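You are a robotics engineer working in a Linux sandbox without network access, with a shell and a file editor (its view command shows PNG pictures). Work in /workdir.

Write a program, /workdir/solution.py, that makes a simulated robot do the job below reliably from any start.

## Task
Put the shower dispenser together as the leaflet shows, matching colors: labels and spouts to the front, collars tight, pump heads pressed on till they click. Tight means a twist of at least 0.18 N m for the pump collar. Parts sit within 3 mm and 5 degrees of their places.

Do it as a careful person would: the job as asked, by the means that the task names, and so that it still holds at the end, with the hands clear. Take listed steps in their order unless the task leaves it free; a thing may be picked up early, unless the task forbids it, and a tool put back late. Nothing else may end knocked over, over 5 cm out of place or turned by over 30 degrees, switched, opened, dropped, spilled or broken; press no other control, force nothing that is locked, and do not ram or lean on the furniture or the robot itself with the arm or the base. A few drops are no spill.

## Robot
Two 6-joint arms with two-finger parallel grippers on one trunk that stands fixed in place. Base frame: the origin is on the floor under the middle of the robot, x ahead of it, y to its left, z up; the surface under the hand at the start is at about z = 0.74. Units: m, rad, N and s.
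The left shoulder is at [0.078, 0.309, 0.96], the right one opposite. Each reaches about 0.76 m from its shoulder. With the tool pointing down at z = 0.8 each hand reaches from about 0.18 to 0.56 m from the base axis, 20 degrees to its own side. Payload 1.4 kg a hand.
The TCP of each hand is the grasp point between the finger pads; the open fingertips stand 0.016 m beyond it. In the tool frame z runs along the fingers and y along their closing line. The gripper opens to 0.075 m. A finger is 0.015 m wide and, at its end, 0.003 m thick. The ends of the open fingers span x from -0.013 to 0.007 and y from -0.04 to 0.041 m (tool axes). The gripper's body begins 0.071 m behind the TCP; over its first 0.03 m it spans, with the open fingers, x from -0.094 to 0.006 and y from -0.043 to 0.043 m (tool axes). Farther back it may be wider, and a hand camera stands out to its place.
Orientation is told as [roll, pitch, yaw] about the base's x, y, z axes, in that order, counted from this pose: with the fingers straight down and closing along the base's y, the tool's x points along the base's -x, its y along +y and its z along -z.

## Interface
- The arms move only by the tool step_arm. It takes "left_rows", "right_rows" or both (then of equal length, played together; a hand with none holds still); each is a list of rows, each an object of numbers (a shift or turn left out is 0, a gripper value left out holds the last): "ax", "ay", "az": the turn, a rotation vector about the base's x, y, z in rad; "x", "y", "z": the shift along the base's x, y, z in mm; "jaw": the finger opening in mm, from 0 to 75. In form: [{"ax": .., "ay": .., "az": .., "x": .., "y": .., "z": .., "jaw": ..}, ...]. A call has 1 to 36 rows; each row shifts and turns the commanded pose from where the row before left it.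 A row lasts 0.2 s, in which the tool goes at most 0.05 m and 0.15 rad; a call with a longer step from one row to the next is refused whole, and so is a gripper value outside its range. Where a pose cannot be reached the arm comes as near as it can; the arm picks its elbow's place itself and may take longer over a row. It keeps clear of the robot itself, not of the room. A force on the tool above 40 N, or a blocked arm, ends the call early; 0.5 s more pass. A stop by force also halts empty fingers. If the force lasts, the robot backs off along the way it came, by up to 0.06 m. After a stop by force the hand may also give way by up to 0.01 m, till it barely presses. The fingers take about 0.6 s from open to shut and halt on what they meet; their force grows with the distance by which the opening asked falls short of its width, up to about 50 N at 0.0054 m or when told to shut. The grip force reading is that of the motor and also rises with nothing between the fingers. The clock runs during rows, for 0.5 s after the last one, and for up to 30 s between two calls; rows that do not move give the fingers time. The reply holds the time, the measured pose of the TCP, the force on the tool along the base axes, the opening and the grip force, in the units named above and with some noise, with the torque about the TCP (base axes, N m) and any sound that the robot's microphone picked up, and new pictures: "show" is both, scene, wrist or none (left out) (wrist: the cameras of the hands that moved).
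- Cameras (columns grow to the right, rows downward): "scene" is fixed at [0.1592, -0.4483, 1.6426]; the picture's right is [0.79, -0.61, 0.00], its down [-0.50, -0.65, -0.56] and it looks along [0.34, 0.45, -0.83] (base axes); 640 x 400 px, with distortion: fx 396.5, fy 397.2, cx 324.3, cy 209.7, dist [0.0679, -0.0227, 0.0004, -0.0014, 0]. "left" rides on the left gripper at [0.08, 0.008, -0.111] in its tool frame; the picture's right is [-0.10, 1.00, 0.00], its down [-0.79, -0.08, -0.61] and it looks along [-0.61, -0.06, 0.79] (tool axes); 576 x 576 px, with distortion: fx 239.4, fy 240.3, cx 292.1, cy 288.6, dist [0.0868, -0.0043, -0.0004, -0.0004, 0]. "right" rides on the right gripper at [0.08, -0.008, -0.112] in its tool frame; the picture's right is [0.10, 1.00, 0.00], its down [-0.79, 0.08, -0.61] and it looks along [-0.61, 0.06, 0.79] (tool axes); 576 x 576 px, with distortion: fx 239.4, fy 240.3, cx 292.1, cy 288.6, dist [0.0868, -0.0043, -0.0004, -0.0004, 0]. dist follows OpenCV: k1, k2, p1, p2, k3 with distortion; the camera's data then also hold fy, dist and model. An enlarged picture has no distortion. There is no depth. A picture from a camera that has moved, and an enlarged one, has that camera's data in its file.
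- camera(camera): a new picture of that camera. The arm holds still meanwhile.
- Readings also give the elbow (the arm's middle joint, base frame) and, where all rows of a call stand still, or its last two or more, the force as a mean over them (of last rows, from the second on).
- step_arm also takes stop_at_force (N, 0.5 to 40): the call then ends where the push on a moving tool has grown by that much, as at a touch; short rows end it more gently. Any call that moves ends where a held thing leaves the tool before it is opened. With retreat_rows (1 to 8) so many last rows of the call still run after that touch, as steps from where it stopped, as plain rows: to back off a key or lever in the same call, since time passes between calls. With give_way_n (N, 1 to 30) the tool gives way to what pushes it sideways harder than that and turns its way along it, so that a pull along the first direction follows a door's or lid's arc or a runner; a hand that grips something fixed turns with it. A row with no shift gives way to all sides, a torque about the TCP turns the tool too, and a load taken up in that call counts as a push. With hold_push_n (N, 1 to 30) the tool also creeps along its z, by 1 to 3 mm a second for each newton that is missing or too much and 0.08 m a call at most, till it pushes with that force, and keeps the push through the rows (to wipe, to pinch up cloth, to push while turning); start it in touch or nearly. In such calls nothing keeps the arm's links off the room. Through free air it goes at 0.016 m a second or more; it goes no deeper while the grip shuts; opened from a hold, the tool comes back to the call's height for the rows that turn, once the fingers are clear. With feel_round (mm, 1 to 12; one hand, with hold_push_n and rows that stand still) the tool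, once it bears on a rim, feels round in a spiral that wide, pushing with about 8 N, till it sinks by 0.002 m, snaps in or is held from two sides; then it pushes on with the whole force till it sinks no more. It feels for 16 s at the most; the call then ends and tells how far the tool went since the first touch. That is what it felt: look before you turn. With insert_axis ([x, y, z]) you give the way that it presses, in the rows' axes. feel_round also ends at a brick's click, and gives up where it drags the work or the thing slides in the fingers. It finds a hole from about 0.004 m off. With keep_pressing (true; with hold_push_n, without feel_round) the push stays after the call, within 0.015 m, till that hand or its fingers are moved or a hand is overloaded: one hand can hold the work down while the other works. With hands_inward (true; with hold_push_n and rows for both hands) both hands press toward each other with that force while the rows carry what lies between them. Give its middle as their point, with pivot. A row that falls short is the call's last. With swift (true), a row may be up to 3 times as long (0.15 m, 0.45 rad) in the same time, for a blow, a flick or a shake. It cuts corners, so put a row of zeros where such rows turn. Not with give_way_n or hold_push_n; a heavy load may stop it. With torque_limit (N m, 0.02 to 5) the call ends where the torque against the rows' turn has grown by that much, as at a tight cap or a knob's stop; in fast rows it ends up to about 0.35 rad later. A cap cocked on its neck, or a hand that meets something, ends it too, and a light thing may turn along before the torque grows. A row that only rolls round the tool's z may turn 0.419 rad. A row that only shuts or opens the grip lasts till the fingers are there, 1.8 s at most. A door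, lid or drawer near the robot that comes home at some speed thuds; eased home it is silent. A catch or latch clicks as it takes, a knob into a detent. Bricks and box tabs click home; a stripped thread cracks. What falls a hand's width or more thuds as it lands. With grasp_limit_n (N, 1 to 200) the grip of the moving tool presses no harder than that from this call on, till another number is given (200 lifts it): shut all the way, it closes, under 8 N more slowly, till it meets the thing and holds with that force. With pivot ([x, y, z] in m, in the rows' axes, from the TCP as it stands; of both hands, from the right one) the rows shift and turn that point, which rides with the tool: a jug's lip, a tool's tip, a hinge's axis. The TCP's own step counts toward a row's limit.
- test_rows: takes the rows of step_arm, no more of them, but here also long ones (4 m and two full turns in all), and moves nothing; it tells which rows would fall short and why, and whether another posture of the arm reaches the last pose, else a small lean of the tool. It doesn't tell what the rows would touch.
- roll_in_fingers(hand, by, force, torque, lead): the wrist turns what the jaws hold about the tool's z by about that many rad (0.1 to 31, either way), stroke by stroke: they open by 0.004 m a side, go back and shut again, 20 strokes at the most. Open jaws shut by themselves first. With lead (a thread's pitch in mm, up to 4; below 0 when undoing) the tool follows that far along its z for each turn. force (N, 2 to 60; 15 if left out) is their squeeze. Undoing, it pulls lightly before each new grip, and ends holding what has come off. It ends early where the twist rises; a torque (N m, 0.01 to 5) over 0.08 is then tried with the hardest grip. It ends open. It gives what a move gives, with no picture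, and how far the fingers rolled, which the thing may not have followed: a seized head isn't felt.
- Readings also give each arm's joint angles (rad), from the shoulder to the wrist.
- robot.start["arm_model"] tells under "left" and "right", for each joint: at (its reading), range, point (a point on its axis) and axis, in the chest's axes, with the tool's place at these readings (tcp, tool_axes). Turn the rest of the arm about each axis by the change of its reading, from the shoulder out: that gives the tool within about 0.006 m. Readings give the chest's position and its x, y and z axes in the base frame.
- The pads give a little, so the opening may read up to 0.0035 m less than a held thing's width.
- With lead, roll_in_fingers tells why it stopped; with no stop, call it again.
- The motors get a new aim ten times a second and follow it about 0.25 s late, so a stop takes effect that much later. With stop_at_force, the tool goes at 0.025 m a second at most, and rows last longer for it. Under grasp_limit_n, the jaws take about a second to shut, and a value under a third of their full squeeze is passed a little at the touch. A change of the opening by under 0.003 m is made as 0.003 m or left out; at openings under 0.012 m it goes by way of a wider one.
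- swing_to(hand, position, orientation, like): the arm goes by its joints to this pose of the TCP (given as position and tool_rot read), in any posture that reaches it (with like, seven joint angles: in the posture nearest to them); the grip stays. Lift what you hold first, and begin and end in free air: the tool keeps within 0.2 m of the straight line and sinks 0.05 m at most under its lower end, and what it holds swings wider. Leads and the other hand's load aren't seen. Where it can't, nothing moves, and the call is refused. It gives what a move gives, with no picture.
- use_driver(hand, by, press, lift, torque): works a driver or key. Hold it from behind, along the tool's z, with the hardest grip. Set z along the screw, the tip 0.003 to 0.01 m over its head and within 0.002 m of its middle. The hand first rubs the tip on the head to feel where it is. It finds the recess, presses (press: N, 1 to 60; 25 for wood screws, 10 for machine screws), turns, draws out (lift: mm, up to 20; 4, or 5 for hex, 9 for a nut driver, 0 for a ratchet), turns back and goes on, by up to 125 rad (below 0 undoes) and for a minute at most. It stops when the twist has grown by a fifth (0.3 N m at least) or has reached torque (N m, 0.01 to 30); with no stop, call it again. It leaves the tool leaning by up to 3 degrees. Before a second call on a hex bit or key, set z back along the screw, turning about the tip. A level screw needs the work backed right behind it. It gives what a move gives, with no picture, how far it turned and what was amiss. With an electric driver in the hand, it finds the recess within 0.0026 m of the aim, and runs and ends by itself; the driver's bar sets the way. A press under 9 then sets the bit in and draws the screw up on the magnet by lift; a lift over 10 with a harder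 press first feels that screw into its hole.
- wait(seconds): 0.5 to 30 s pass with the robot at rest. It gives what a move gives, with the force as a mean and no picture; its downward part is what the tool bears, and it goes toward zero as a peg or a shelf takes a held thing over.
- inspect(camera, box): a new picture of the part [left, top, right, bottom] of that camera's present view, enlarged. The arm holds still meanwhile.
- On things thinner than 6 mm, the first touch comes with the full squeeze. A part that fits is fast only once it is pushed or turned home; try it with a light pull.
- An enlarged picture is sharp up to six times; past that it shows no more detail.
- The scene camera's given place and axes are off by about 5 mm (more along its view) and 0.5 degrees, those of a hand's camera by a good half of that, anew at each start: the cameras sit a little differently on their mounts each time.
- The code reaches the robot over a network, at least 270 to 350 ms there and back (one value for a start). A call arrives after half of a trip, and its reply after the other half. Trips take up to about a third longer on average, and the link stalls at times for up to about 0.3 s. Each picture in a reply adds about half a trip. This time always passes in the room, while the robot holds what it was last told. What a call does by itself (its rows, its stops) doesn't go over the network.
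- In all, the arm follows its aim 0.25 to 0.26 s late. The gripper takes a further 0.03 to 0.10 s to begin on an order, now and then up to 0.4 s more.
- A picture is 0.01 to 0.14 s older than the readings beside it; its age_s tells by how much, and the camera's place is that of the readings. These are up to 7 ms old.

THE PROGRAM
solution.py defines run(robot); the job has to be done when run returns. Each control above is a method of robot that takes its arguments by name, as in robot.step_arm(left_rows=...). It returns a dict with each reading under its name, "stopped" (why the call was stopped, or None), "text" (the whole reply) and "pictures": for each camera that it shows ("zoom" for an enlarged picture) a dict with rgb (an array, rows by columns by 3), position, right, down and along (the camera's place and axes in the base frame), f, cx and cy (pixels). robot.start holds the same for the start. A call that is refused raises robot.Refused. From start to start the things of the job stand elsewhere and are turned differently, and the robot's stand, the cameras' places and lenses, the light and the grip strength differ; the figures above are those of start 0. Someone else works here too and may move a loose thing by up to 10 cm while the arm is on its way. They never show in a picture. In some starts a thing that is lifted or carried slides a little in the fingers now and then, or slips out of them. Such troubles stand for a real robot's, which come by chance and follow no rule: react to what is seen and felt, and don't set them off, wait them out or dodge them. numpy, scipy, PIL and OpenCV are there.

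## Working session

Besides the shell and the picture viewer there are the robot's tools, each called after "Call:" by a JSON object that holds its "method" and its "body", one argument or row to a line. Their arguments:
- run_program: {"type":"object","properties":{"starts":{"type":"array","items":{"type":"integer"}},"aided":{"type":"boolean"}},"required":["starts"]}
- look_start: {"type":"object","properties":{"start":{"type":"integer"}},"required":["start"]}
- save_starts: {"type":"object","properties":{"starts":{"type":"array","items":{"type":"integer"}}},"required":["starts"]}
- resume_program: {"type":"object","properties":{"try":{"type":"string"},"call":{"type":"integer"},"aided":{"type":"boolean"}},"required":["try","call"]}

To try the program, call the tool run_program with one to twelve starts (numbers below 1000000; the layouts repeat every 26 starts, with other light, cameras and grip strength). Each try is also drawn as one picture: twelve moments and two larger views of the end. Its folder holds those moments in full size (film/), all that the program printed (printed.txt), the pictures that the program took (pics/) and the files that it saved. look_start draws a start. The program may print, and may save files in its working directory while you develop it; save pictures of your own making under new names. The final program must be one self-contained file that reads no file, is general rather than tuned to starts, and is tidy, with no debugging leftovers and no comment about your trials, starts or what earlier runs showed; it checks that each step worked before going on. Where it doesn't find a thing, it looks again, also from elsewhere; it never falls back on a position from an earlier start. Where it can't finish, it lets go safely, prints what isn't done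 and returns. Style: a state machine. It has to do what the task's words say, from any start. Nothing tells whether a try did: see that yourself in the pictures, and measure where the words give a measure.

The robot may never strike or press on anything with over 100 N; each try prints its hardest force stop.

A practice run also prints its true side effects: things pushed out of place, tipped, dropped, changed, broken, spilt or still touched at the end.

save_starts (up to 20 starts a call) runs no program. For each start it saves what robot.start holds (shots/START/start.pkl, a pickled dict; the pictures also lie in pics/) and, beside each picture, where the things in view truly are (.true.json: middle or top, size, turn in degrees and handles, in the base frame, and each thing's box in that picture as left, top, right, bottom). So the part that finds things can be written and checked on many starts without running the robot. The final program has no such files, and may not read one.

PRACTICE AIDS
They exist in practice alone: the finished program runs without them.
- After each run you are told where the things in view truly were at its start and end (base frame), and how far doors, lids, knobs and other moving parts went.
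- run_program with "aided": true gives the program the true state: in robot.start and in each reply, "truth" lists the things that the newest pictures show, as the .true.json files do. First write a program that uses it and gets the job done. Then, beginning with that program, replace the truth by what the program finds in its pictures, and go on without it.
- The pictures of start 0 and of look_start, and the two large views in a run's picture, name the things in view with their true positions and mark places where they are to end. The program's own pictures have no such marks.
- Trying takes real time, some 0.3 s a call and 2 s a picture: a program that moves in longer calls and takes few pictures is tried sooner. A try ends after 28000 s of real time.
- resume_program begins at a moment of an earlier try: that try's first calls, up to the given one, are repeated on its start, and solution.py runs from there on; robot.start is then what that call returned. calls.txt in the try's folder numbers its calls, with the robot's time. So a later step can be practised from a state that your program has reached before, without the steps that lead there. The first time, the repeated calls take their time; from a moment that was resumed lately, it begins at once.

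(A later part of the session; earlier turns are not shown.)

```bash
cd /workdir && cat src/c_vision.py src/d_belief.py src/e_arm.py
```

```text
# -------------------------------------------------------------------------------------------------------- vision

HUES = {'teal': (172, 20, 0.20, 0.34), 'purple': (275, 24, 0.18, 0.32), 'orange': (23, 10, 0.45, 0.62),
        'wood': (32, 15, 0.24, 0.38)}
COLOURS = ('teal', 'purple', 'orange')


def sample(image, uv):
    places = uv.reshape(len(uv), -1, 2).astype(np.float32)
    values = cv2.remap(image, places, None, cv2.INTER_LINEAR, borderMode=cv2.BORDER_REPLICATE)
    return values.reshape(uv.shape[:-1] + image.shape[2:])


class Lens:
    def __init__(self, raw):
        self.f = np.array([raw['f'], raw.get('fy') or raw['f']], float)
        self.c = np.array([raw['cx'], raw['cy']], float) - 0.5
        self.dist = None if raw.get('dist') is None else np.array(raw['dist'], float)
        self.size = np.array(raw['rgb'].shape[1::-1])

    def project(self, points):
        xy = points[..., :2] / np.maximum(points[..., 2:], 1e-3)
        if self.dist is not None:
            k1, k2, p1, p2, k3 = self.dist
            x, y = xy[..., 0], xy[..., 1]
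            r2 = np.minimum(x * x + y * y, 3.0)
            xy = xy * (1 + r2 * (k1 + r2 * (k2 + r2 * k3)))[..., None] + np.stack(
                [2 * p1 * x * y + p2 * (r2 + 2 * x * x), p1 * (r2 + 2 * y * y) + 2 * p2 * x * y], -1)
        return xy * self.f + self.c

    def inside(self, uv, border=0):
        return ((uv >= border) & (uv <= self.size - 1 - border)).all(-1)


class Picture(Lens):
    def __init__(self, raw, camera):
        super().__init__(raw)
        self.camera = camera
        u, _, vt = np.linalg.svd(np.c_[raw['right'], raw['down'], raw['along']])
        self.read = pose(u @ vt, raw['position'])
        self.rgb = cv2.GaussianBlur(raw['rgb'].astype(np.float32), (0, 0), 0.7)
        self.hsv = cv2.cvtColor(cv2.GaussianBlur(self.rgb, (0, 0), 0.8), cv2.COLOR_RGB2HSV)
        self.maps = {}

    def likeness(self, tint):
        """How well each pixel goes with a tint, from 0 to 1."""
        if tint not in self.maps:
            hue, saturation, value = cv2.split(self.hsv)
            if tint in HUES:
                middle, width, pale, full = HUES[tint]
                like = ramp(np.abs(hue - middle), width + 6, width) * ramp(saturation, pale, full) * ramp(value, 8, 20)
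            else:
                like = ramp(saturation * value / (value + 25), 0.4, 0.25)
                like *= ramp(value, 190, 130) if tint == 'black' else ramp(value, 25, 55)
            self.maps[tint] = like.astype(np.float32)
        return self.maps[tint]

    def contrast(self, tint):
        """A map in which a thing of this tint stands higher than what is round it."""
        if tint in HUES:
            return self.likeness(tint)
        light = np.log(self.rgb + 10)
        if tint == 'black':
            return self.likeness(tint) - light.mean(2)
        return self.likeness(tint) + light.mean(2) + 2 * np.clip(light[..., 0] - light[..., 2], -0.3, 0.25)


def hidden(points, triangles):
    """Which points lie behind any of the triangles, all in the camera's frame."""
    out = np.zeros(len(points), bool)
    if not len(points):
        return out
    flat, seen = triangles[..., :2] / np.maximum(triangles[..., 2:], 1e-3), points[:, :2] / points[:, 2:]
    depth = triangles[..., Z]
    overlap = ((flat.max(1) >= seen.min(0)) & (flat.min(1) <= seen.max(0))).all(1)
    t = triangles[(depth.max(1) > 0.005) & (depth.min(1) < points[:, Z].max()) & (overlap | (depth.min(1) < 0.005))]
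    normals = np.cross(t[:, 1] - t[:, 0], t[:, 2] - t[:, 0])
    level = (normals * t[:, 0]).sum(1)
    t, normals, level = t[level < 0], normals[level < 0], level[level < 0]
    sides = np.cross(t, np.roll(t, -1, 1))
    i, j = np.nonzero((points @ sides[:, 0].T <= 0) & (points @ sides[:, 1].T <= 0) & (points @ sides[:, 2].T <= 0))
    share = level[j] / np.minimum((points[i] * normals[j]).sum(1), -1e-20)
    out[i[(1 - share) * length(points[i]) > 0.0008]] = True
    return out


def outline(picture, shape, T, blockers, most=330):
    """Points of the shape's frame along its visible edges, the edges' outward normals in the picture, and which of
    the points lie on its silhouette. T is the shape's pose in the camera's frame."""
    A, B = apply(T, shape.ends[:, 0]), apply(T, shape.ends[:, 1])
    N = shape.normals @ T[:3, :3].T
    facing = (N * (A + B)[:, None]).sum(2) < 0
    rim = facing[:, 0] != facing[:, 1]
    edge = np.nonzero((rim | (shape.sharp & facing[:, 0])) & (np.minimum(A[:, Z], B[:, Z]) > 0.02))[0]
    span = length(picture.project(B[edge]) - picture.project(A[edge])) + 1e-9
    total = np.r_[0, np.cumsum(span)]
    places = np.arange(1.0, total[-1], max(2.5, total[-1] / 4000))
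    k = np.searchsorted(total, places) - 1
    edge, t = edge[k], (places - total[k]) / span[k]
    t = (t * A[edge, Z] / (t * A[edge, Z] + (1 - t) * B[edge, Z]))[:, None]
    P = A[edge] + (B[edge] - A[edge]) * t
    keep = np.nonzero(picture.inside(picture.project(P), 4))[0]
    keep = keep[::1 + len(keep) // (2 * most)]
    keep = keep[~hidden(P[keep], np.vstack([apply(T, shape.triangles), blockers]))]
    edge, P = edge[keep], P[keep]
    uv = picture.project(P)
    normal = unit(picture.project(P + (B[edge] - A[edge]) * 1e-3) - uv)[:, ::-1] * [1, -1]
    normal *= np.where(((picture.project(P + 1e-4 * N[edge].sum(1)) - uv) * normal).sum(1) < 0, -1, 1)[:, None]
    return apply(inverse(T), P), normal, rim[edge]


def edges_near(picture, tint, uv, normal, rim, reach):
    """For each point, the offsets along its normal of the edges that could be the thing's, and their worth."""
    steps = np.arange(-reach - 3, reach + 4)
    along = normal[:, ::-1] * [-1, 1]
    grid = (uv[:, None, None] + normal[:, None, None] * steps[:, None, None]
            + along[:, None, None] * np.array([-2.0, -1.0, 0.0, 1.0, 2.0])[:, None])
    patch = sample(picture.rgb, grid)
    colour = patch.mean(2)
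    slope = length(colour[:, 2:] - colour[:, :-2])
    before, here, after = slope[:, 1:-3], slope[:, 2:-2], slope[:, 3:-1]
    log = np.log(patch + 10)
    across = ((log[:, 4:-2] - log[:, 2:-4]).mean(2) ** 2).sum(2) / 4
    skewed = ((log[:, 3:-3, 3:] - log[:, 3:-3, :2]).mean(2) ** 2).sum(2) / 9
    worth = ((here >= before) & (here > after)) * across / (across + 3 * skewed + 0.035 ** 2)
    like = sample(picture.likeness(tint), grid[:, :, 2])
    inner, outer = like[:, :-6], like[:, 6:]
    if tint in HUES:
        worth *= np.where(rim[:, None], 0.1 + inner * (0.9 - 0.25 * outer), 0.1 + 0.7 * np.maximum(inner, outer))
    else:
        worth *= 0.25 + 0.75 * inner
    if tint == 'black':
        worth *= np.where(rim[:, None] & (colour[:, 5:-1] < colour[:, 1:-5]).all(2), 0.4, 1.0)
    offsets = steps[3:-3] + np.clip(0.5 * (before - after) / np.minimum(before - 2 * here + after, -1e-9), -0.5, 0.5)
    best = np.argsort(-worth, 1)[:, :6 if reach > 8 else 3]
    return np.take_along_axis(offsets, best, 1), np.take_along_axis(worth, best, 1)


@dataclass
class Match:
    """What a picture says of a pose T: the cost of a twist d from it is d' info d / 2 - pull' d. Support is the share
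    of the outline that was found."""
    T: np.ndarray
    info: np.ndarray = None
    pull: np.ndarray = None
    support: float = 0.0
    points: int = 0


def register(picture, shape, tint, T, cov, blockers):
    """Matches a shape's edges to the picture, from many guesses drawn round T with the covariance cov."""
    root = np.linalg.cholesky(cov + 1e-12 * np.eye(6))
    random = np.random.default_rng(0)
    z, scatter = np.zeros(6), np.eye(6)
    for guesses in (70, 12, 1):
        here = T @ motion(root @ z)
        points, normal, rim = outline(picture, shape, here, blockers)
        if len(points) < 12:
            return Match(T)
        P = apply(here, points)
        uv = picture.project(P)
        gain = np.stack([((picture.project(P + 1e-5 * a) - uv) * normal).sum(1) for a in here[:3, :3].T], 1) / 1e-5
        J = np.c_[gain, np.cross(points, gain)]
        A = J @ root
        doubt = np.percentile(np.sqrt(((A @ scatter) * A).sum(1)), 80)
        blur = picture.f[0] / np.median(P[:, Z]) * 0.2 * MM
        fine = max(0.9, blur)
        offsets, worth = edges_near(picture, tint, uv, normal, rim, int(min(2.8 * doubt + 2 * fine + 1, 70)))
        offsets += (A @ z)[:, None]
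        share = min(1.0, 25 / len(points))
        trials = z + random.standard_normal((guesses, 6)) @ np.linalg.cholesky(scatter).T
        trials[0] = z
        for width in np.geomspace(max(fine, 0.45 * doubt), fine, 7):
            near = worth * np.exp(-0.5 * ((offsets - (trials @ A.T)[..., None]) / width) ** 2)
            total = near.sum(2) + 1e-12
            target = (near * offsets).sum(2) / total
            weight = total / (total + 0.2) * share / (0.12 + blur ** 2 + 0.25 * (width - fine) ** 2)
            H = (A.T * weight[:, None]) @ A + np.eye(6)
            trials = np.linalg.solve(H, ((weight * target) @ A)[..., None])[..., 0]
        support = near.max(2).mean(1)
        k = np.argmax(support - 0.006 * (trials ** 2).sum(1))
        match = Match(here, (J.T * weight[k]) @ J, (weight[k] * (target[k] - A @ z)) @ J, support[k], len(points))
        z = trials[k]
        scatter = np.linalg.inv(np.eye(6) + (H[k] - np.eye(6)) * (0.004 if guesses > 12 else 0.1))
    return match


class Chart:
    """A picture as seen from above: how much it shows of a tint on level planes, and where it shows anything."""

    def __init__(self, picture, tint, bodies, allowed):
        self.picture, self.allowed, self.eye = picture, allowed, picture.camera.pose[:3, 3]
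        self.view = inverse(picture.camera.pose)
        free = np.ones(picture.rgb.shape[:2], np.uint8)
        for T, shape in bodies:
            for P in (apply(self.view @ T, piece) for piece in shape.pieces):
                if P[:, Z].min() > 0.02:
                    cv2.fillConvexPoly(free, cv2.convexHull(np.int32(np.clip(picture.project(P), -9999, 9999))), 0)
        self.maps = np.dstack([picture.contrast(tint), cv2.erode(free, np.ones((5, 5), np.uint8))]).astype(np.float32)

    def plane(self, xs, ys, height):
        places = np.stack([*np.meshgrid(xs, ys), np.full((len(ys), len(xs)), height)], -1)
        P = apply(self.view, places)
        uv = self.picture.project(P)
        values, free = cv2.split(sample(self.maps, uv))
        seen = free * (self.picture.inside(uv) & (P[..., Z] > 0.05) & self.allowed(places))
        return places, values * seen, seen

    def spots(self, middle, radius, height, size):
        """The places round a point, at a height, where there is a spot of about this size."""
        step = 0.004
        steps = np.arange(-radius - size, radius + size, step)
        places, values, seen = self.plane(middle[X] + steps, middle[Y] + steps, height)
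        narrow, wide = (cv2.GaussianBlur(values, (0, 0), s / step) / (cv2.GaussianBlur(seen, (0, 0), s / step) + 0.02)
                        for s in (0.3 * size, 0.9 * size))
        spot = (narrow - wide) * seen
        peak = (spot > 0.05) & (spot == cv2.dilate(spot, np.ones((7, 7), np.uint8)))
        peak &= length((places - middle)[..., :2]) < radius
        return places[peak][np.argsort(-spot[peak])[:5]]

    def overlay(self, shape, poses, play):
        """Slides the silhouettes of a shape at poses of one place by up to play metres. Gives for each how well it
        stands out where it does so best, and the pose that has it there."""
        centre = apply(poses, shape.centre[None]).mean((0, 1))
        rays = [apply(poses, piece) - self.eye for piece in shape.pieces]
        flat = [(self.eye - centre + r * (centre[Z] - self.eye[Z]) / np.minimum(r[..., Z:], -0.03))[..., :2] for r in rays]
        rim = min(0.25 * shape.radius, 0.008)
        half, cell = 40, (max(np.abs(f).max() for f in flat) + rim) / 40
        slack = int(play / cell)
        steps = np.arange(-half - slack, half + slack + 1) * cell
        _, values, seen = self.plane(centre[X] + steps, centre[Y] + steps, centre[Z])
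        band = cv2.getStructuringElement(cv2.MORPH_ELLIPSE, (2 * max(1, round(rim / cell)) + 1,) * 2)
        found = []
        for k, T in enumerate(poses):
            mask = np.zeros((2 * half + 1,) * 2, np.float32)
            for corners in flat:
                cv2.fillConvexPoly(mask, cv2.convexHull(np.int32((corners[k] / cell + half) * 16)), 1, shift=4)
            inner, inner_seen, outer, outer_seen = (cv2.matchTemplate(image, part / max(part.sum(), 1), cv2.TM_CCORR)
                                                    for part in (mask, cv2.dilate(mask, band) - mask)
                                                    for image in (values, seen))
            score = inner / (inner_seen + 1e-3) - outer / (outer_seen + 1e-3)
            _, best, _, place = cv2.minMaxLoc(score * ramp(inner_seen, 0.25, 1) ** 0.4 * ramp(outer_seen, 0.2, 0.5))
            found.append((best, shift(*(np.array(place) - slack) * cell) @ T))
        return found


# ------------------------------------------------------------------------------------------------- the estimate

class Belief:
    """A Kalman filter over the small errors of everything that is estimated, six numbers for each."""

    def __init__(self):
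        self.cov = np.zeros((0, 0))
        self.members = []

    def add(self, member, sigma):
        self.cov = np.pad(self.cov, (0, 6))
        self.cov[-6:, -6:] = np.diag(sigma ** 2)
        self.members.append(member)
        return slice(len(self.cov) - 6, len(self.cov))

    def relative(self, a, b):
        """The pose of frame b in frame a, and how the errors twist it."""
        return inverse(a.pose) @ b.pose, adjoint(inverse(b.pose)) @ (b.jacobian() - a.jacobian())

    def learn(self, a, b, T, info, pull=0.0):
        """Takes in a measurement of the pose of frame b in frame a."""
        x = np.zeros(len(self.cov))
        for _ in range(3):
            now, J = self.relative(a, b)
            gain = self.cov @ J.T @ np.linalg.inv(np.eye(6) + info @ J @ self.cov @ J.T)
            step = gain @ (pull - info @ (twist_of(inverse(T) @ now) - J @ x)) - x
            x += step
            for member in self.members:
                member.correct(step[member.slot])
        self.cov -= gain @ (info @ J @ self.cov)
        self.cov = (self.cov + self.cov.T) / 2


class JointErrors:
    def __init__(self, belief, sigma):
        self.belief, self.sigma, self.value = belief, sigma, np.zeros(6)
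        self.slot = belief.add(self, sigma)

    def correct(self, step):
        self.value += step

    def loosen(self, times):
        self.belief.cov[self.slot, self.slot] += np.diag((times * self.sigma) ** 2)

    def fade(self, kept):
        """Keeps only this share of what is known of each error."""
        cov = self.belief.cov
        self.value *= kept
        cov[self.slot] *= kept[:, None]
        cov[:, self.slot] *= kept
        cov[self.slot, self.slot] += np.diag(self.sigma ** 2 * (1 - kept ** 2))


class Room:
    """The frame that all others hang on."""
    pose = np.eye(4)

    @staticmethod
    def jacobian():
        return 0.0


class Frame:
    """An estimated pose that rides on a parent frame."""

    def __init__(self, belief, parent, local, sigma):
        self.belief, self.parent, self.local = belief, parent, local
        self.slot = belief.add(self, sigma)

    @property
    def pose(self):
        return self.parent.pose @ self.local

    def jacobian(self):
        J = np.zeros((6, len(self.belief.cov)))
        J[:, self.slot] = adjoint(self.pose)
        return J + self.parent.jacobian()

    def correct(self, step):
        self.local = self.local @ motion(step)

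    def cov_along(self, axes, sigma, about=(0, 0, 0)):
        """The covariance of a twist whose deviations are given along other axes, about a point of this frame."""
        A = adjoint(pose(self.pose[:3, :3].T @ axes[:3, :3], about))
        return (A * sigma ** 2) @ A.T

    def loosen(self, sigma, axes=Room.pose, about=(0, 0, 0)):
        self.belief.cov[self.slot, self.slot] += self.cov_along(axes, sigma, about)

    def restart(self, parent, T, sigma, about=(0, 0, 0)):
        """Forgets what was known, and takes the frame to be at the pose T."""
        self.parent, self.local = parent, inverse(parent.pose) @ T
        self.belief.cov[self.slot] = self.belief.cov[:, self.slot] = 0
        self.loosen(sigma, about=about)

    def hang_on(self, parent):
        """Lets the frame ride on another parent from now on, with all that is known of it."""
        self.local, J = self.belief.relative(parent, self)
        self.parent = parent
        cov = self.belief.cov
        cov[self.slot] = J @ cov
        cov[:, self.slot] = cov @ J.T

    def rename(self, change):
        """Turns the frame within its thing, by one of the thing's symmetries."""
        A, cov = adjoint(inverse(change)), self.belief.cov
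        self.local = self.local @ change
        cov[self.slot] = A @ cov[self.slot]
        cov[:, self.slot] = cov[:, self.slot] @ A.T


# ------------------------------------------------------------------------------------------------------ the arms

STIFFNESS = np.array([80.0, 80.0, 80.0, 10.0, 10.0, 10.0])
PLAY = np.array([0.17, 0.0, 0.0, 0.17, 0.2, 0.22]) * DEG
SAG = np.array([0.0, 0.007, 0.0, 0.0, 0.0, 0.0])
HAND_WEIGHT, HAND_CENTRE = np.array([0.0, 0.0, -8.0]), np.array([-0.035, 0.0, -0.11])
OPEN = 75 * MM


class Arm:
    """One arm. Its angles q are those of the links; the commands lead them by what friction takes."""

    def __init__(self, belief, name, start):
        self.name, self.side = name, SIDES[name]
        self.mount = shift(0.06, 0.3 * self.side, 0.96)
        self.base = Frame(belief, Room, self.mount, spread(8, 0.6))
        self.offset = JointErrors(belief, np.array([0.5, 0.5, 0.5, 2.8, 2.2, 2.8]) * DEG)
        self.posture = JointErrors(belief, np.array([0.12, 0.25, 0.25, 0.4, 0.3, 0.25]) * DEG)
        self.wander = JointErrors(belief, np.array([0.08, 0.12, 0.1, 0.15, 0.15, 0.15]) * DEG)
        self.lead = np.array([[-0.47, -0.85, -0.85, -0.7, -0.65, -0.6], [0.47, 0.8, 0.5, 0.9, 0.75, 0.7]]) * DEG
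        self.command = self.link = joints_for(self.mount, self.read_pose(start))
        self.jaw = self.width = start[name + '_gripper_width']
        self.held, self.adrift = None, False
        self.lens = Lens(start['pictures'][name])
        self.eye = inverse(self.read_pose(start)) @ Picture(start['pictures'][name], None).read
        self.camera = Frame(belief, self, self.eye, spread(3.2, 0.25))
        self.solved = (None, None)

    def read_pose(self, reply):
        R = Rotation.from_euler('xyz', reply[self.name + '_tool_rot']).as_matrix()
        return pose(R, reply[self.name + '_position']) @ DOWN

    @property
    def errors(self):
        return self.offset.value + self.posture.value + self.wander.value + SAG * self.link

    @property
    def q(self):
        return self.link + self.errors

    @property
    def frames(self):
        key = self.q.tobytes() + self.base.local.tobytes()
        if key != self.solved[0]:
            self.solved = key, chain(self.base.pose, self.q)
        return self.solved[1]

    @property
    def pose(self):
        return self.frames[-1]

    def jacobian(self):
        J = self.base.jacobian()
        J[:, self.offset.slot] = J[:, self.posture.slot] = J[:, self.wander.slot] = joint_twists(self.frames)
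        return J

    def joints(self, tools):
        return joints_for(self.base.pose, tools)

    def tools(self, q):
        return chain(self.base.pose, q)[..., -1, :, :]

    def margin(self, q):
        """How far the joints are from their nearest limit, both as they are and as they are read."""
        slack = np.abs(self.offset.value) / 2
        middle = q - self.offset.value / 2
        return (np.minimum(middle - LOWEST, HIGHEST - middle) - slack).min(-1)

    def balls(self, q, jaw):
        """Balls that fill the hand and the forearm, for joint angles of shape (..., 6)."""
        frames = chain(self.base.pose, q)
        hand = hand_balls(jaw, self.side)
        elbow, wrist = frames[..., 2, None, :3, 3], frames[..., 3, None, :3, 3]
        forearm = wrist + (elbow - wrist) * np.array([[0.0], [0.25], [0.5], [0.75]])
        return np.concatenate([apply(frames[..., -1, :, :], hand[:, :3]), forearm], -2), np.r_[hand[:, 3], [0.05] * 4]

    def take_reading(self, tool, moved=False):
        """Works out where the links are from where the motors are, with the play between them."""
        read = joints_for(self.mount, tool)
        frames = chain(self.mount, read)
        weight = np.r_[HAND_WEIGHT, np.cross(apply(frames[-1], HAND_CENTRE[None])[0], HAND_WEIGHT)]
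        load = weight @ joint_twists(frames) / STIFFNESS - (self.command - read)
        link = np.where(np.abs(load) > 0.1 * DEG, read + PLAY * np.sign(load),
                        np.clip(self.link, read - PLAY, read + PLAY))
        gone = np.abs(link - self.link)
        self.wander.fade(np.exp(-gone.max() / 0.5 - np.minimum(gone / DEG, 0.15) - (0.02 if moved else 0.003)))
        self.posture.fade(np.full(6, np.exp(-(gone.max() / 0.8) ** 2)))
        self.link = link

    def commands(self, path):
        """The commands that take the links along a path of angles. Friction is taken up before the start; a joint
        that is to go on keeps the lead at which it sticks now, and one that is to stay gets none."""
        steps, lead = np.diff(path, axis=0), self.command - self.link
        ahead = np.abs(path[-1] - path[:-1]) + np.abs(steps)
        fresh = np.where(steps > 0, self.lead[1], self.lead[0]) * (0.8 + 0.2 * ramp(np.abs(steps), 0, DEG))
        stuck = (np.abs(steps) < DEG) & (lead * fresh > fresh ** 2) & (np.abs(lead) < 1.6 * DEG)
        leads = np.where(stuck, lead, fresh) * ramp(ahead, 0.1 * DEG, 0.2 * DEG) * (np.abs(steps) > 0.02 * DEG)
        commands = path[1:] + leads
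        if np.abs(leads[0] - lead).max() > 0.8 * DEG:
            commands = np.vstack([path[0] + 0.8 * leads[0], commands])
        return commands - self.errors - SAG * (commands - self.q)

    def give_under(self, q, force, point):
        """By how much the commands must lead at some joint angles for the tool to press with a force at a point."""
        return np.r_[force, np.cross(point, force)] @ joint_twists(chain(self.base.pose, q)) / STIFFNESS

    def learn_friction(self, path):
        """After a free move: notes by how much the joints that went far stay behind their commands."""
        last = path[-1] - path[max(len(path) - 4, 0)]
        steady = (np.abs(last) > 0.8 * DEG) & (last * (path[-1] - path[-2]) > 0)
        for j in np.nonzero(steady)[0]:
            row = int(last[j] > 0)
            self.lead[row, j] += 0.2 * np.clip(self.command[j] - self.link[j] - self.lead[row, j], -DEG, DEG)
```

```bash
cd /workdir && cat src/g_world.py src/h_planner.py
```

```text
# ----------------------------------------------------------------------------------------------------- the world

BOARD_IN_RACK, BOARD_IN_HOLDER = shift(-0.11, 0.26), shift(-0.045)
BOARD_HALF, TABLE_AREA = np.array([0.16, 0.39]), np.array([[-0.21, -0.52], [0.36, 0.56]])
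LEAFLET = shift(0.18, 0.01) @ turn(Y, 24 * DEG), Shape([block(0, 80, -215, 215, 0, 290)])
TRAY = shift(0.25, 0.39), Shape([block(0, 330, -100, 100, -8, 12)])
PLATFORM = np.eye(4), Shape([block(-300, 150, -420, 420, 500, 950)])


class World:
    """What is known of the arms and the things, and how pictures add to it."""

    def __init__(self, start):
        self.belief = belief = Belief()
        self.arms = [Arm(belief, name, start) for name in SIDES]
        self.holder, self.rack = Thing(belief, 'holder', HOLDER, 'wood'), Thing(belief, 'rack', RACK, 'wood')
        self.trough, self.yoke = Thing(belief, 'trough', TROUGH, 'white'), Thing(belief, 'yoke', YOKE, 'wood')
        self.bottles = [Thing(belief, colour + ' bottle', BOTTLE, colour) for colour in COLOURS]
        self.heads = [Thing(belief, colour + ' head', HEAD, colour) for colour in COLOURS]
        self.pumps = [Thing(belief, f'pump {k}', PUMP, 'white') for k in (1, 2, 3)]
        self.collars = [Thing(belief, f'collar {k}', COLLAR, 'black') for k in (1, 2, 3)]
        self.things = [self.holder, self.rack, *self.bottles, self.yoke, self.trough, *self.pumps, *self.collars,
                       *self.heads]

    @property
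    def board(self):
        return self.rack.pose @ BOARD_IN_RACK if self.rack.known else self.holder.pose @ BOARD_IN_HOLDER

    def other(self, arm):
        return self.arms[arm is self.arms[0]]

    def known(self, *but):
        return [thing for thing in self.things if thing.known and thing not in but]

    def carried(self, thing):
        return any(arm.held is thing for arm in self.arms)

    def ground(self, points, border=0.0):
        """The height of the mat or the table under points."""
        if not (self.rack.known or self.holder.known):
            return np.full(points.shape[:-1], MAT)
        on_board = (np.abs(apply(inverse(self.board), points)[..., :2]) < BOARD_HALF + border).all(-1)
        return np.where(on_board, MAT, TABLE)

    def on_table(self, points):
        if not (self.rack.known or self.holder.known):
            return np.ones(points.shape[:-1], bool)
        xy = apply(inverse(self.board), points)[..., :2]
        return ((xy > TABLE_AREA[0]) & (xy < TABLE_AREA[1])).all(-1)

    def bodies(self, but=None):
        """The poses and shapes of all that may hide a thing."""
        return ([(thing.pose, thing.shape) for thing in self.known(but)]
                + [(arm.pose, hand_shape(round(arm.width / MM))) for arm in self.arms])

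    def blockers(self, camera, but=None):
        view = inverse(camera.pose)
        return np.vstack([apply(view @ T, shape.triangles) for T, shape in self.bodies(but)])

    def match(self, picture, thing):
        """Matches a thing's outline where it is thought to be."""
        T, J = self.belief.relative(picture.camera, thing)
        return register(picture, thing.shape, thing.tint, T, J @ self.belief.cov @ J.T,
                        self.blockers(picture.camera, thing))

    def match_guess(self, picture, thing, T, rest):
        """Matches a thing's outline from a guessed pose, of which only the place in the picture is sure."""
        seen, J = inverse(picture.camera.pose) @ T, adjoint(inverse(T)) @ picture.camera.jacobian()
        A = adjoint(pose(T[:3, :3].T, thing.shape.centre))
        cov = J @ self.belief.cov @ J.T + (A * rest.sigma ** 2) @ A.T + 1e-12 * np.eye(6)
        across = skew(unit(apply(seen, thing.shape.centre[None])[0])) @ seen[:3, :3]
        H = np.c_[across, -across @ skew(thing.shape.centre)] / (0.002 + 0.04 * thing.shape.radius)
        return register(picture, thing.shape, thing.tint, seen, np.linalg.inv(np.linalg.inv(cov) + H.T @ H),
                        self.blockers(picture.camera, thing))

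    def accept(self, picture, thing, match):
        self.belief.learn(picture.camera, thing, match.T, match.info, match.pull)
        if thing.kind is BOTTLE and thing.parent is not self.holder:
            self.read_label(picture, thing)

    def watch(self, picture, thing, insist=False):
        """Corrects the estimate by a thing in a picture. Tells whether it is there, or None if that can't be seen.
        To insist is to allow that the thing has slid or that the arms are farther off than they use to be."""
        match, needed = self.match(picture, thing), thing.kind.support
        if insist and match.support < needed + 0.15:
            cov = self.belief.cov.copy()
            self.doubt(thing)
            wider = self.match(picture, thing)
            if wider.points >= 20 and wider.support > max(needed + 0.04, match.support + 0.08):
                match = wider
            else:
                self.belief.cov = cov
        if match.points < 20:
            return None
        if match.support > needed:
            self.accept(picture, thing, match)
        return bool(match.support > needed)

    def doubt(self, thing):
        while isinstance(thing.parent, Thing):
            thing = thing.parent
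        if self.carried(thing):
            pads = apply(inverse(thing.local), np.array([[0, 0, PAD]]))[0]
            thing.loosen(spread([4, 0.5, 4], [2, 9, 2]), thing.parent.pose, pads)
        else:
            thing.loosen(spread([5, 5, 0.1], [0.05, 0.05, 3]), about=thing.shape.centre)
        for arm in self.arms:
            arm.posture.loosen(2)

    def check_mount(self, picture, arm):
        """Finds from the fingers' outline where the camera sits on its hand."""
        T, J = self.belief.relative(arm.camera, arm)
        shape = hand_shape(round(arm.width / MM))
        match = register(picture, shape, 'black', T, J @ self.belief.cov @ J.T, np.zeros((0, 3, 3)))
        if match.support > 0.36:
            self.belief.learn(arm.camera, arm, match.T, 0.3 * match.info, 0.3 * match.pull)

    def guesses(self, chart, kind, middle, radius):
        """Poses on the table at which a chart may show a kind of thing, the likeliest first."""
        found = []
        for rest in kind.rests:
            centre = apply(rest.pose, kind.shape.centre[None])[0]
            for spot in chart.spots(middle, radius, MAT + centre[Z], kind.size):
                poses = (shift(*spot[:2], self.ground(spot[None], 0.01)[0]) @ turn(Z, rest.yaws)
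                         @ shift(*-centre[:2]) @ rest.pose)
                fits = chart.overlay(kind.shape, poses, 0.008 + 0.7 * kind.shape.radius)
                found += [(score, T, rest) for score, T in sorted(fits, key=lambda fit: -fit[0])[:2]]
        found.sort(key=lambda guess: -guess[0])
        return [guess for guess in found[:6] if guess[0] > max(0.3, 0.6 * found[0][0])]

    def search(self, picture, thing, middle, radius):
        """Looks for a thing on the table round a point. Tells whether it was found."""
        def allowed(places):
            return self.on_table(places) if thing.tint in HUES else self.ground(places, -0.006) == MAT

        chart, best = Chart(picture, thing.tint, self.bodies(thing), allowed), None
        for _, T, rest in self.guesses(chart, thing.kind, middle, radius):
            match = self.match_guess(picture, thing, T, rest)
            there = picture.camera.pose @ match.T
            centre = apply(there, thing.shape.centre[None])
            score = chart.overlay(thing.shape, there[None], 0.0)[0][0]
            free = all(o.shape.distance(apply(inverse(o.pose), centre))[0] > 0.004 for o in self.known(thing))
            whole = picture.inside(picture.project(apply(match.T, thing.shape.points))).mean() > 0.75
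            if (free and whole and match.points >= 40 and match.support > thing.kind.support + 0.04 and score > 0.38
                    and (best is None or score + match.support > best[0])):
                best = score + match.support, T, rest, match
        if best is None:
            return False
        _, T, rest, match = best
        thing.restart(Room, T, rest.sigma, thing.shape.centre)
        thing.known, thing.label = True, np.zeros(4)
        self.accept(picture, thing, match)
        return True

    def read_dots(self, picture):
        """How much of each colour shows on the floor of each socket."""
        spots = np.array([[(SOCKET_X + r * np.cos(a), y + r * np.sin(a), FLOOR) for r in (3, 7, 11) for a in range(6)]
                          for y in SOCKETS]) * MM
        uv = picture.project(apply(inverse(picture.camera.pose) @ self.holder.pose, spots))
        return np.array([(sample(picture.likeness(colour), uv) * picture.inside(uv)).mean(1) for colour in COLOURS])

    def read_label(self, picture, bottle):
        """Gathers which face of a bottle has the label, and turns the bottle's frame to have it at -x."""
        T = inverse(picture.camera.pose) @ bottle.pose
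        label = [(-26, y, z) for y in (-14, 0, 14) for z in (50, 60, 70, 80, 89)]
        bare = [(-26, y, z) for y in (-14, 0, 14) for z in (12, 22, 33, 99)]
        blockers = self.blockers(picture.camera, bottle)
        for k in range(4):
            face = T @ turn(Z, k * np.pi / 2)
            P = apply(face, np.array(label + bare) * MM)
            uv = picture.project(P)
            seen = picture.inside(uv) & (unit(P) @ face[:3, X] > 0.2) & ~hidden(P, blockers)
            like = sample(picture.likeness(bottle.tint), uv[:, None])[:, 0]
            on, off = like[:len(label)][seen[:len(label)]], like[len(label):][seen[len(label):]]
            if len(on) >= 5 and len(off) >= 3 and off.mean() > 0.6:
                bottle.label[k] += np.clip(5 * (off.mean() - on.mean() - 0.4), -1, 1)
        k = int(np.argmax(bottle.label))
        bottle.rename(turn(Z, k * np.pi / 2))
        bottle.label = np.roll(bottle.label, -k)


# ------------------------------------------------------------------------------------------------------ planning

FINGER_ROOM, RELEASE_ROOM = 9 * MM, 5 * MM
TIPS_OVER = 28 * MM
VIEW_TILT = 13 * DEG
COLLAR_PADS = 14 * MM


def resample(corners, parts):
    """Cuts a path at evenly spaced places, where each of its legs counts as so many parts."""
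    total = np.r_[0, np.cumsum(parts)]
    places = np.linspace(0, total[-1], int(np.ceil(total[-1])) + 1)
    return np.stack([np.interp(places, total, column) for column in np.transpose(corners)], 1)


def opening(width, room):
    return min(OPEN, width + 2 * room)


@dataclass
class Move:
    """An arm's way to take a thing to a pose: the grip is the tool's pose in the thing's frame."""
    arm: Arm
    grip: np.ndarray
    width: float
    target: np.ndarray
    final: bool
    worth: float


class Planner:
    """Chooses grips, places and ways that the arms can reach and that keep them clear of everything."""

    def __init__(self, world):
        self.world = world

    def gaps(self, points, radii, *but):
        """How far balls are from the table and from the things that stand on it."""
        world = self.world
        bodies = [(thing.pose, thing.shape) for thing in world.known(*but) if not world.carried(thing)] + [PLATFORM]
        if world.rack.known or world.holder.known:
            bodies += [(world.board @ T, shape) for T, shape in (LEAFLET, TRAY)]
        gap = points[..., Z] - world.ground(points, 0.01)
        for T, shape in bodies:
            local = apply(inverse(T), points)
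            near = length(local - shape.centre) < shape.radius + radii + 0.05
            gap[near] = np.minimum(gap[near], shape.distance(local[near]))
        return gap - radii

    def body(self, arm, q):
        """Balls that fill an arm and what it holds."""
        points, radii = arm.balls(q, arm.jaw)
        if arm.held is None:
            return points, radii
        load = apply(arm.tools(q) @ arm.held.local, arm.held.shape.points)
        return np.concatenate([points, load], -2), np.r_[radii, np.full(load.shape[-2], 2 * MM)]

    def apart(self, arm, q, other_q=None):
        """How far an arm is from the other one."""
        other = self.world.other(arm)
        (a, ra), (b, rb) = self.body(arm, q), self.body(other, other.q if other_q is None else other_q)
        a, b = a[..., TIPS - 2:, None, :], b.reshape(-1, len(rb), 3)[:, TIPS - 2:].reshape(-1, 3)
        rb = np.resize(rb[TIPS - 2:], len(b))
        return (length(a - b) - ra[TIPS - 2:, None] - rb).min((-1, -2))

    def room(self, arm, q):
        return np.minimum(self.gaps(*self.body(arm, q)).min(-1), self.apart(arm, q) - 0.02)

    def raised(self, arm, q, height, inward):
        """Joint angles that have the tool higher and nearer to the shoulder, leaning as it may."""
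        q = q.copy()
        step = np.array([-inward * np.cos(q[0]), -inward * np.sin(q[0]), height]) / 5
        for _ in range(5):
            frames = chain(arm.base.pose, q)
            twists = joint_twists(frames)[:, 1:4]
            J = np.vstack([twists[:3] + np.cross(twists[3:].T, frames[-1, :3, 3]).T, 0.06 * twists[3:]])
            q[1:4] += np.linalg.solve(J.T @ J + 0.001 * np.eye(3), J.T @ np.r_[step, 0, 0, 0])
            q[1:4] = np.clip(q, LOWEST + 0.1, HIGHEST - 0.1)[1:4]
        return q

    def route(self, arm, goal):
        """The corners of a free way to some joint angles, or None."""
        best = (-4 * MM, None)
        ends = self.room(arm, np.array([arm.q, goal]))
        for inward, height in [(0, 0)] + [(i, h) for i in (0, 0.07, 0.15) for h in (0.04, 0.08, 0.13, 0.19, 0.26)]:
            top = min(arm.pose[Z, 3], arm.tools(goal)[Z, 3]) + height
            corners = np.array([arm.q] + [self.raised(arm, q, max(top - arm.tools(q)[Z, 3], 0.3 * height), inward)
                                          for q in (arm.q, goal) if height] + [goal])
            q = resample(corners, np.abs(np.diff(corners, axis=0)) @ [35, 35, 30, 15, 12, 7] + 0.01)
            gone = np.r_[0, np.cumsum(length(np.diff(arm.tools(q)[:, :3, 3], axis=0)))]
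            need = np.minimum(0.035, np.minimum(ends[0] + 0.3 * gone, ends[1] + 0.3 * (gone[-1] - gone)) - 2 * MM)
            room = self.room(arm, q)
            if (room >= need).all():
                return corners
            best = max(best, (np.min(room - np.minimum(need, 0.012)), corners), key=lambda way: way[0])
        return best[1]

    def viewpoint(self, arm, points, heading, elevation, distance, busy=None):
        """Joint angles from which an arm's camera sees some points, as nearly as can be from the given direction and
        distance. With busy, the arm keeps clear of the other one at these joint angles, the last of them not hiding
        the points."""
        target = points.mean(0)
        a, e, d = (v.ravel() for v in np.meshgrid(np.arange(-120, 121, 10) * DEG, np.arange(16, 75, 8) * DEG,
                                                  (0.26, 0.32, 0.38, 0.44, 0.5)))
        places = target - leaning(a, np.pi / 2 - e)[:, :3, Z] * d[:, None]
        q = arm.joints(shift(*places.T) @ leaning(a, np.pi / 2 - e - VIEW_TILT) @ shift(*-arm.eye[:3, 3]))
        cost = (a - heading) ** 2 + 4 * (e - elevation) ** 2 + 60 * (d - distance) ** 2 + 0.2 * q[:, 4] ** 2
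        q, cost = np.vstack([q, arm.q]), np.r_[cost + 0.3, self.view_cost(arm, target, heading, elevation, distance)]
        order = [k for k in np.argsort(cost) if arm.margin(q[k]) > 6 * DEG][:150]
        q, cost = q[order], cost[order]
        balls, radii = self.body(arm, q)
        free = (self.gaps(balls, radii).min(-1) > 0.04) & (np.abs(balls[..., Y]).max(-1) < 0.56)
        if busy is not None:
            free &= self.apart(arm, q, busy) > 0.06
        q, cost = q[free][:40], cost[free][:40]
        cameras = arm.tools(q) @ arm.eye
        triangles = np.vstack([apply(thing.pose, thing.shape.triangles) for thing in self.world.known()
                               if thing.shape.distance(apply(inverse(thing.pose), points)).min() > 0.004]
                              + [np.zeros((0, 3, 3))])
        for k, view in enumerate(inverse(cameras)):
            lost = hidden(apply(view, points), apply(view, triangles))
            if busy is not None:
                centres, radii = self.world.other(arm).balls(busy[-1], 0.03)
                rays, centres = apply(view, points), apply(view, centres)
                nearest = np.clip(rays @ centres.T / length(rays)[:, None] ** 2, 0, 1)[..., None] * rays[:, None]
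                lost |= (length(nearest - centres) < radii)[:, TIPS:].any(1)
            cost[k] += 5 * lost.mean()
        return q[np.argmin(cost)] if len(q) else None

    @staticmethod
    def view_cost(arm, target, heading, elevation, distance):
        """How far the view that an arm has now is from a wanted one."""
        sight, P = target - arm.camera.pose[:3, 3], apply(inverse(arm.camera.pose), target[None])[0]
        if not (abs(P[X]) < 0.4 * P[Z] and -0.65 * P[Z] < P[Y] < -0.35 * P[Z]):
            return np.inf
        return ((np.arctan2(sight[Y], sight[X]) - heading) ** 2 + 4 * (np.arcsin(-unit(sight)[Z]) - elevation) ** 2
                + 60 * (length(sight) - distance) ** 2)

    def rate(self, arm, thing, tools, widths, room, rise):
        """How good tool poses on a thing are, with the way up from them; minus infinity where they are of no use."""
        shape, tools = tools.shape[:-2], tools.reshape(-1, 4, 4)
        widths, worth = np.broadcast_to(widths, shape).ravel(), np.full(len(tools), -np.inf)
        fit = np.nonzero((tools[:, Z, Z] < 0.1) & (np.abs(tools[:, Z, Y]) < 0.4))[0]
        q = arm.joints(shift(z=np.array([0.0, 0.3, 0.65, 1.0]) * rise) @ tools[fit, None])
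        margin = arm.margin(q).min(1)
        fit, q, margin = (a[margin > 2.5 * DEG] for a in (fit, q, margin))
        for width in np.unique(widths[fit]):
            k = widths[fit] == width
            gap = self.gaps(*arm.balls(q[k], opening(width, room)), thing).min(1)
            tips, rest = gap[:, :TIPS].min(1), gap[:, TIPS:].min(1)
            value = (ramp(margin[k], 0, 14 * DEG) ** 0.5 + ramp(rest, 0, 0.015) ** 0.5 + 0.5 * ramp(tips, -0.004, 0.004)
                     + 0.5 * -tools[fit[k], Z, Z] - 0.25 * q[k, 0, 4] ** 2 - 2 * tools[fit[k], Z, Y] ** 2
                     - np.maximum(tools[fit[k], Z, X] - 0.1, 0))
            worth[fit[k]] = np.where((rest > 2.5 * MM) & (tips > -4 * MM), value, -np.inf)
        return worth.reshape(shape)

    def takes(self, arm, thing, poses, chosen=slice(None)):
        """How good each grip is to pick a thing up at each of some poses."""
        kind = thing.kind
        return kind.merits[chosen] + self.rate(arm, thing, poses[:, None] @ kind.grips[chosen], kind.widths[chosen],
                                               FINGER_ROOM, kind.lift)

    def gives(self, arm, thing, poses, grips, widths, rise):
        """For each grip, how good it is to put a thing down at each of some poses."""
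        return self.rate(arm, thing, poses[:, None] @ grips, widths, RELEASE_ROOM, max(rise, 0.03))

    def stroke(self, collar, width):
        """The arm, and its grips one after the other, that turn a seated collar farthest clockwise."""
        best = (-np.inf, None, None)
        for arm in self.world.arms:
            toward = collar.pose[:3, 3] - arm.base.pose[:3, 3]
            headings = np.arctan2(toward[Y], toward[X]) - np.arange(-170, 171, 5) * DEG
            for lean in np.arange(0, 71, 7) * DEG:
                turns = leaning(headings, lean) @ shift(z=-PAD)
                worth = self.rate(arm, collar, shift(*collar.pose[:3, 3] + [0, 0, COLLAR_PADS]) @ turns, width,
                                  RELEASE_ROOM, 0.03)
                ends = np.nonzero(np.diff(np.r_[0, worth > 1.2, 0]))[0].reshape(-1, 2)
                for first, last in ends:
                    value = (last - first) * 5 * DEG - lean
                    best = max(best, (value, arm, turns[first:last]), key=lambda way: way[0])
        return best[1:]

    def free_places(self, thing, rest):
        """Poses of a thing at rest on free parts of the mat, a few places with many yaws each."""
        world = self.world
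        x, y = (a.ravel() for a in np.meshgrid(np.arange(-0.12, 0.11, 0.02), np.arange(-0.34, 0.35, 0.02)))
        spots = apply(world.board, np.c_[x, y, np.full(x.size, 0.012)])
        room = np.minimum(self.gaps(spots + [0, 0, 0.1], 0.0, thing), 0.09)
        for other in world.known(thing):
            room = np.minimum(room, other.shape.distance(apply(inverse(other.pose), spots)))
        centre = apply(rest.pose, thing.shape.centre[None])[0]
        turned = turn(Z, np.arange(0, 360, 20) * DEG) @ shift(*-centre[:2]) @ rest.pose
        poses = []
        for _ in range(7):
            spot = spots[np.argmax(room)]
            room = np.where(length(spots - spot) < 0.075, -1, room)
            there = shift(*spot[:2], MAT) @ turned
            points = apply(there, thing.shape.points)
            on_mat = (world.ground(points, 0.005) == MAT).all(1)
            points[..., Z] = np.maximum(points[..., Z], MAT + 0.014)
            poses += list(there[on_mat & (self.gaps(points, 0.0, thing).min(1) > 0.0135)])
        return np.array(poses).reshape(-1, 4, 4)

    def options(self, thing):
        """For each arm that can take a thing as it is: the grips, their widths and their worth."""
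        for arm in self.world.arms:
            if arm.held is thing:
                return [(arm, inverse(thing.local)[None], np.array([arm.width]), np.zeros(1))]
        found = []
        for arm in self.world.arms:
            worth = self.takes(arm, thing, thing.pose[None])[0]
            best = np.argsort(-worth)[:min(160, np.isfinite(worth).sum())]
            found += [(arm, thing.kind.grips[best], thing.kind.widths[best], worth[best])] if len(best) else []
        return found

    def best_move(self, thing, options, poses, bonus, rise, final):
        moves = []
        for arm, grips, widths, worth in options:
            total = self.gives(arm, thing, poses, grips, widths, rise) + worth + bonus[:, None]
            if np.isfinite(total).any():
                i, j = np.unravel_index(np.argmax(total), total.shape)
                moves.append(Move(arm, grips[j], widths[j], poses[i], final, total[i, j]))
        return max(moves, key=lambda move: move.worth, default=None)

    def onward(self, thing, poses, goals, rise):
        """For poses on the way, the worth of the best move from each of them to a goal."""
        kind, best = thing.kind, np.full(len(poses), -np.inf)
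        for arm in self.world.arms:
            worth = self.gives(arm, thing, goals, kind.grips, kind.widths, rise).max(0) + kind.merits
            chosen = np.argsort(-worth)[:min(60, np.isfinite(worth).sum())]
            if len(chosen) and len(poses):
                best = np.maximum(best, (self.takes(arm, thing, poses, chosen) + worth[chosen]).max(1))
        return best

    def move(self, thing, goal, stops=()):
        """The next move of a thing towards its goal: straight there, or to where it can be taken anew. Stops are
        the poses where a thing that cannot stand may be left."""
        kind, options = thing.kind, self.options(thing)
        goals = goal @ turn(Z, np.array(kind.yaws) * DEG)
        direct = self.best_move(thing, options, goals, np.zeros(len(goals)), kind.entry, True)
        if direct or not options:
            return direct
        if len(stops):
            poses = np.vstack([stop @ turn(Z, np.array(kind.yaws) * DEG) for stop in stops])
            return self.best_move(thing, options, poses, self.onward(thing, poses, goals, kind.entry), kind.entry, False)
        upright = self.free_places(thing, kind.rests[0])
        handy = np.max([np.sort(self.takes(arm, thing, upright, kind.usual), 1)[:, -6] for arm in self.world.arms], 0)
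        onward = np.maximum(self.onward(thing, upright, goals, kind.entry), handy - 6 + upright[:, X, X])
        move = self.best_move(thing, options, upright, onward, 0.0, False)
        if move or len(kind.rests) < 2:
            return move
        flat = self.free_places(thing, kind.rests[1])
        return self.best_move(thing, options, flat, self.onward(thing, flat, upright[::3], 0.0), 0.0, False)
```

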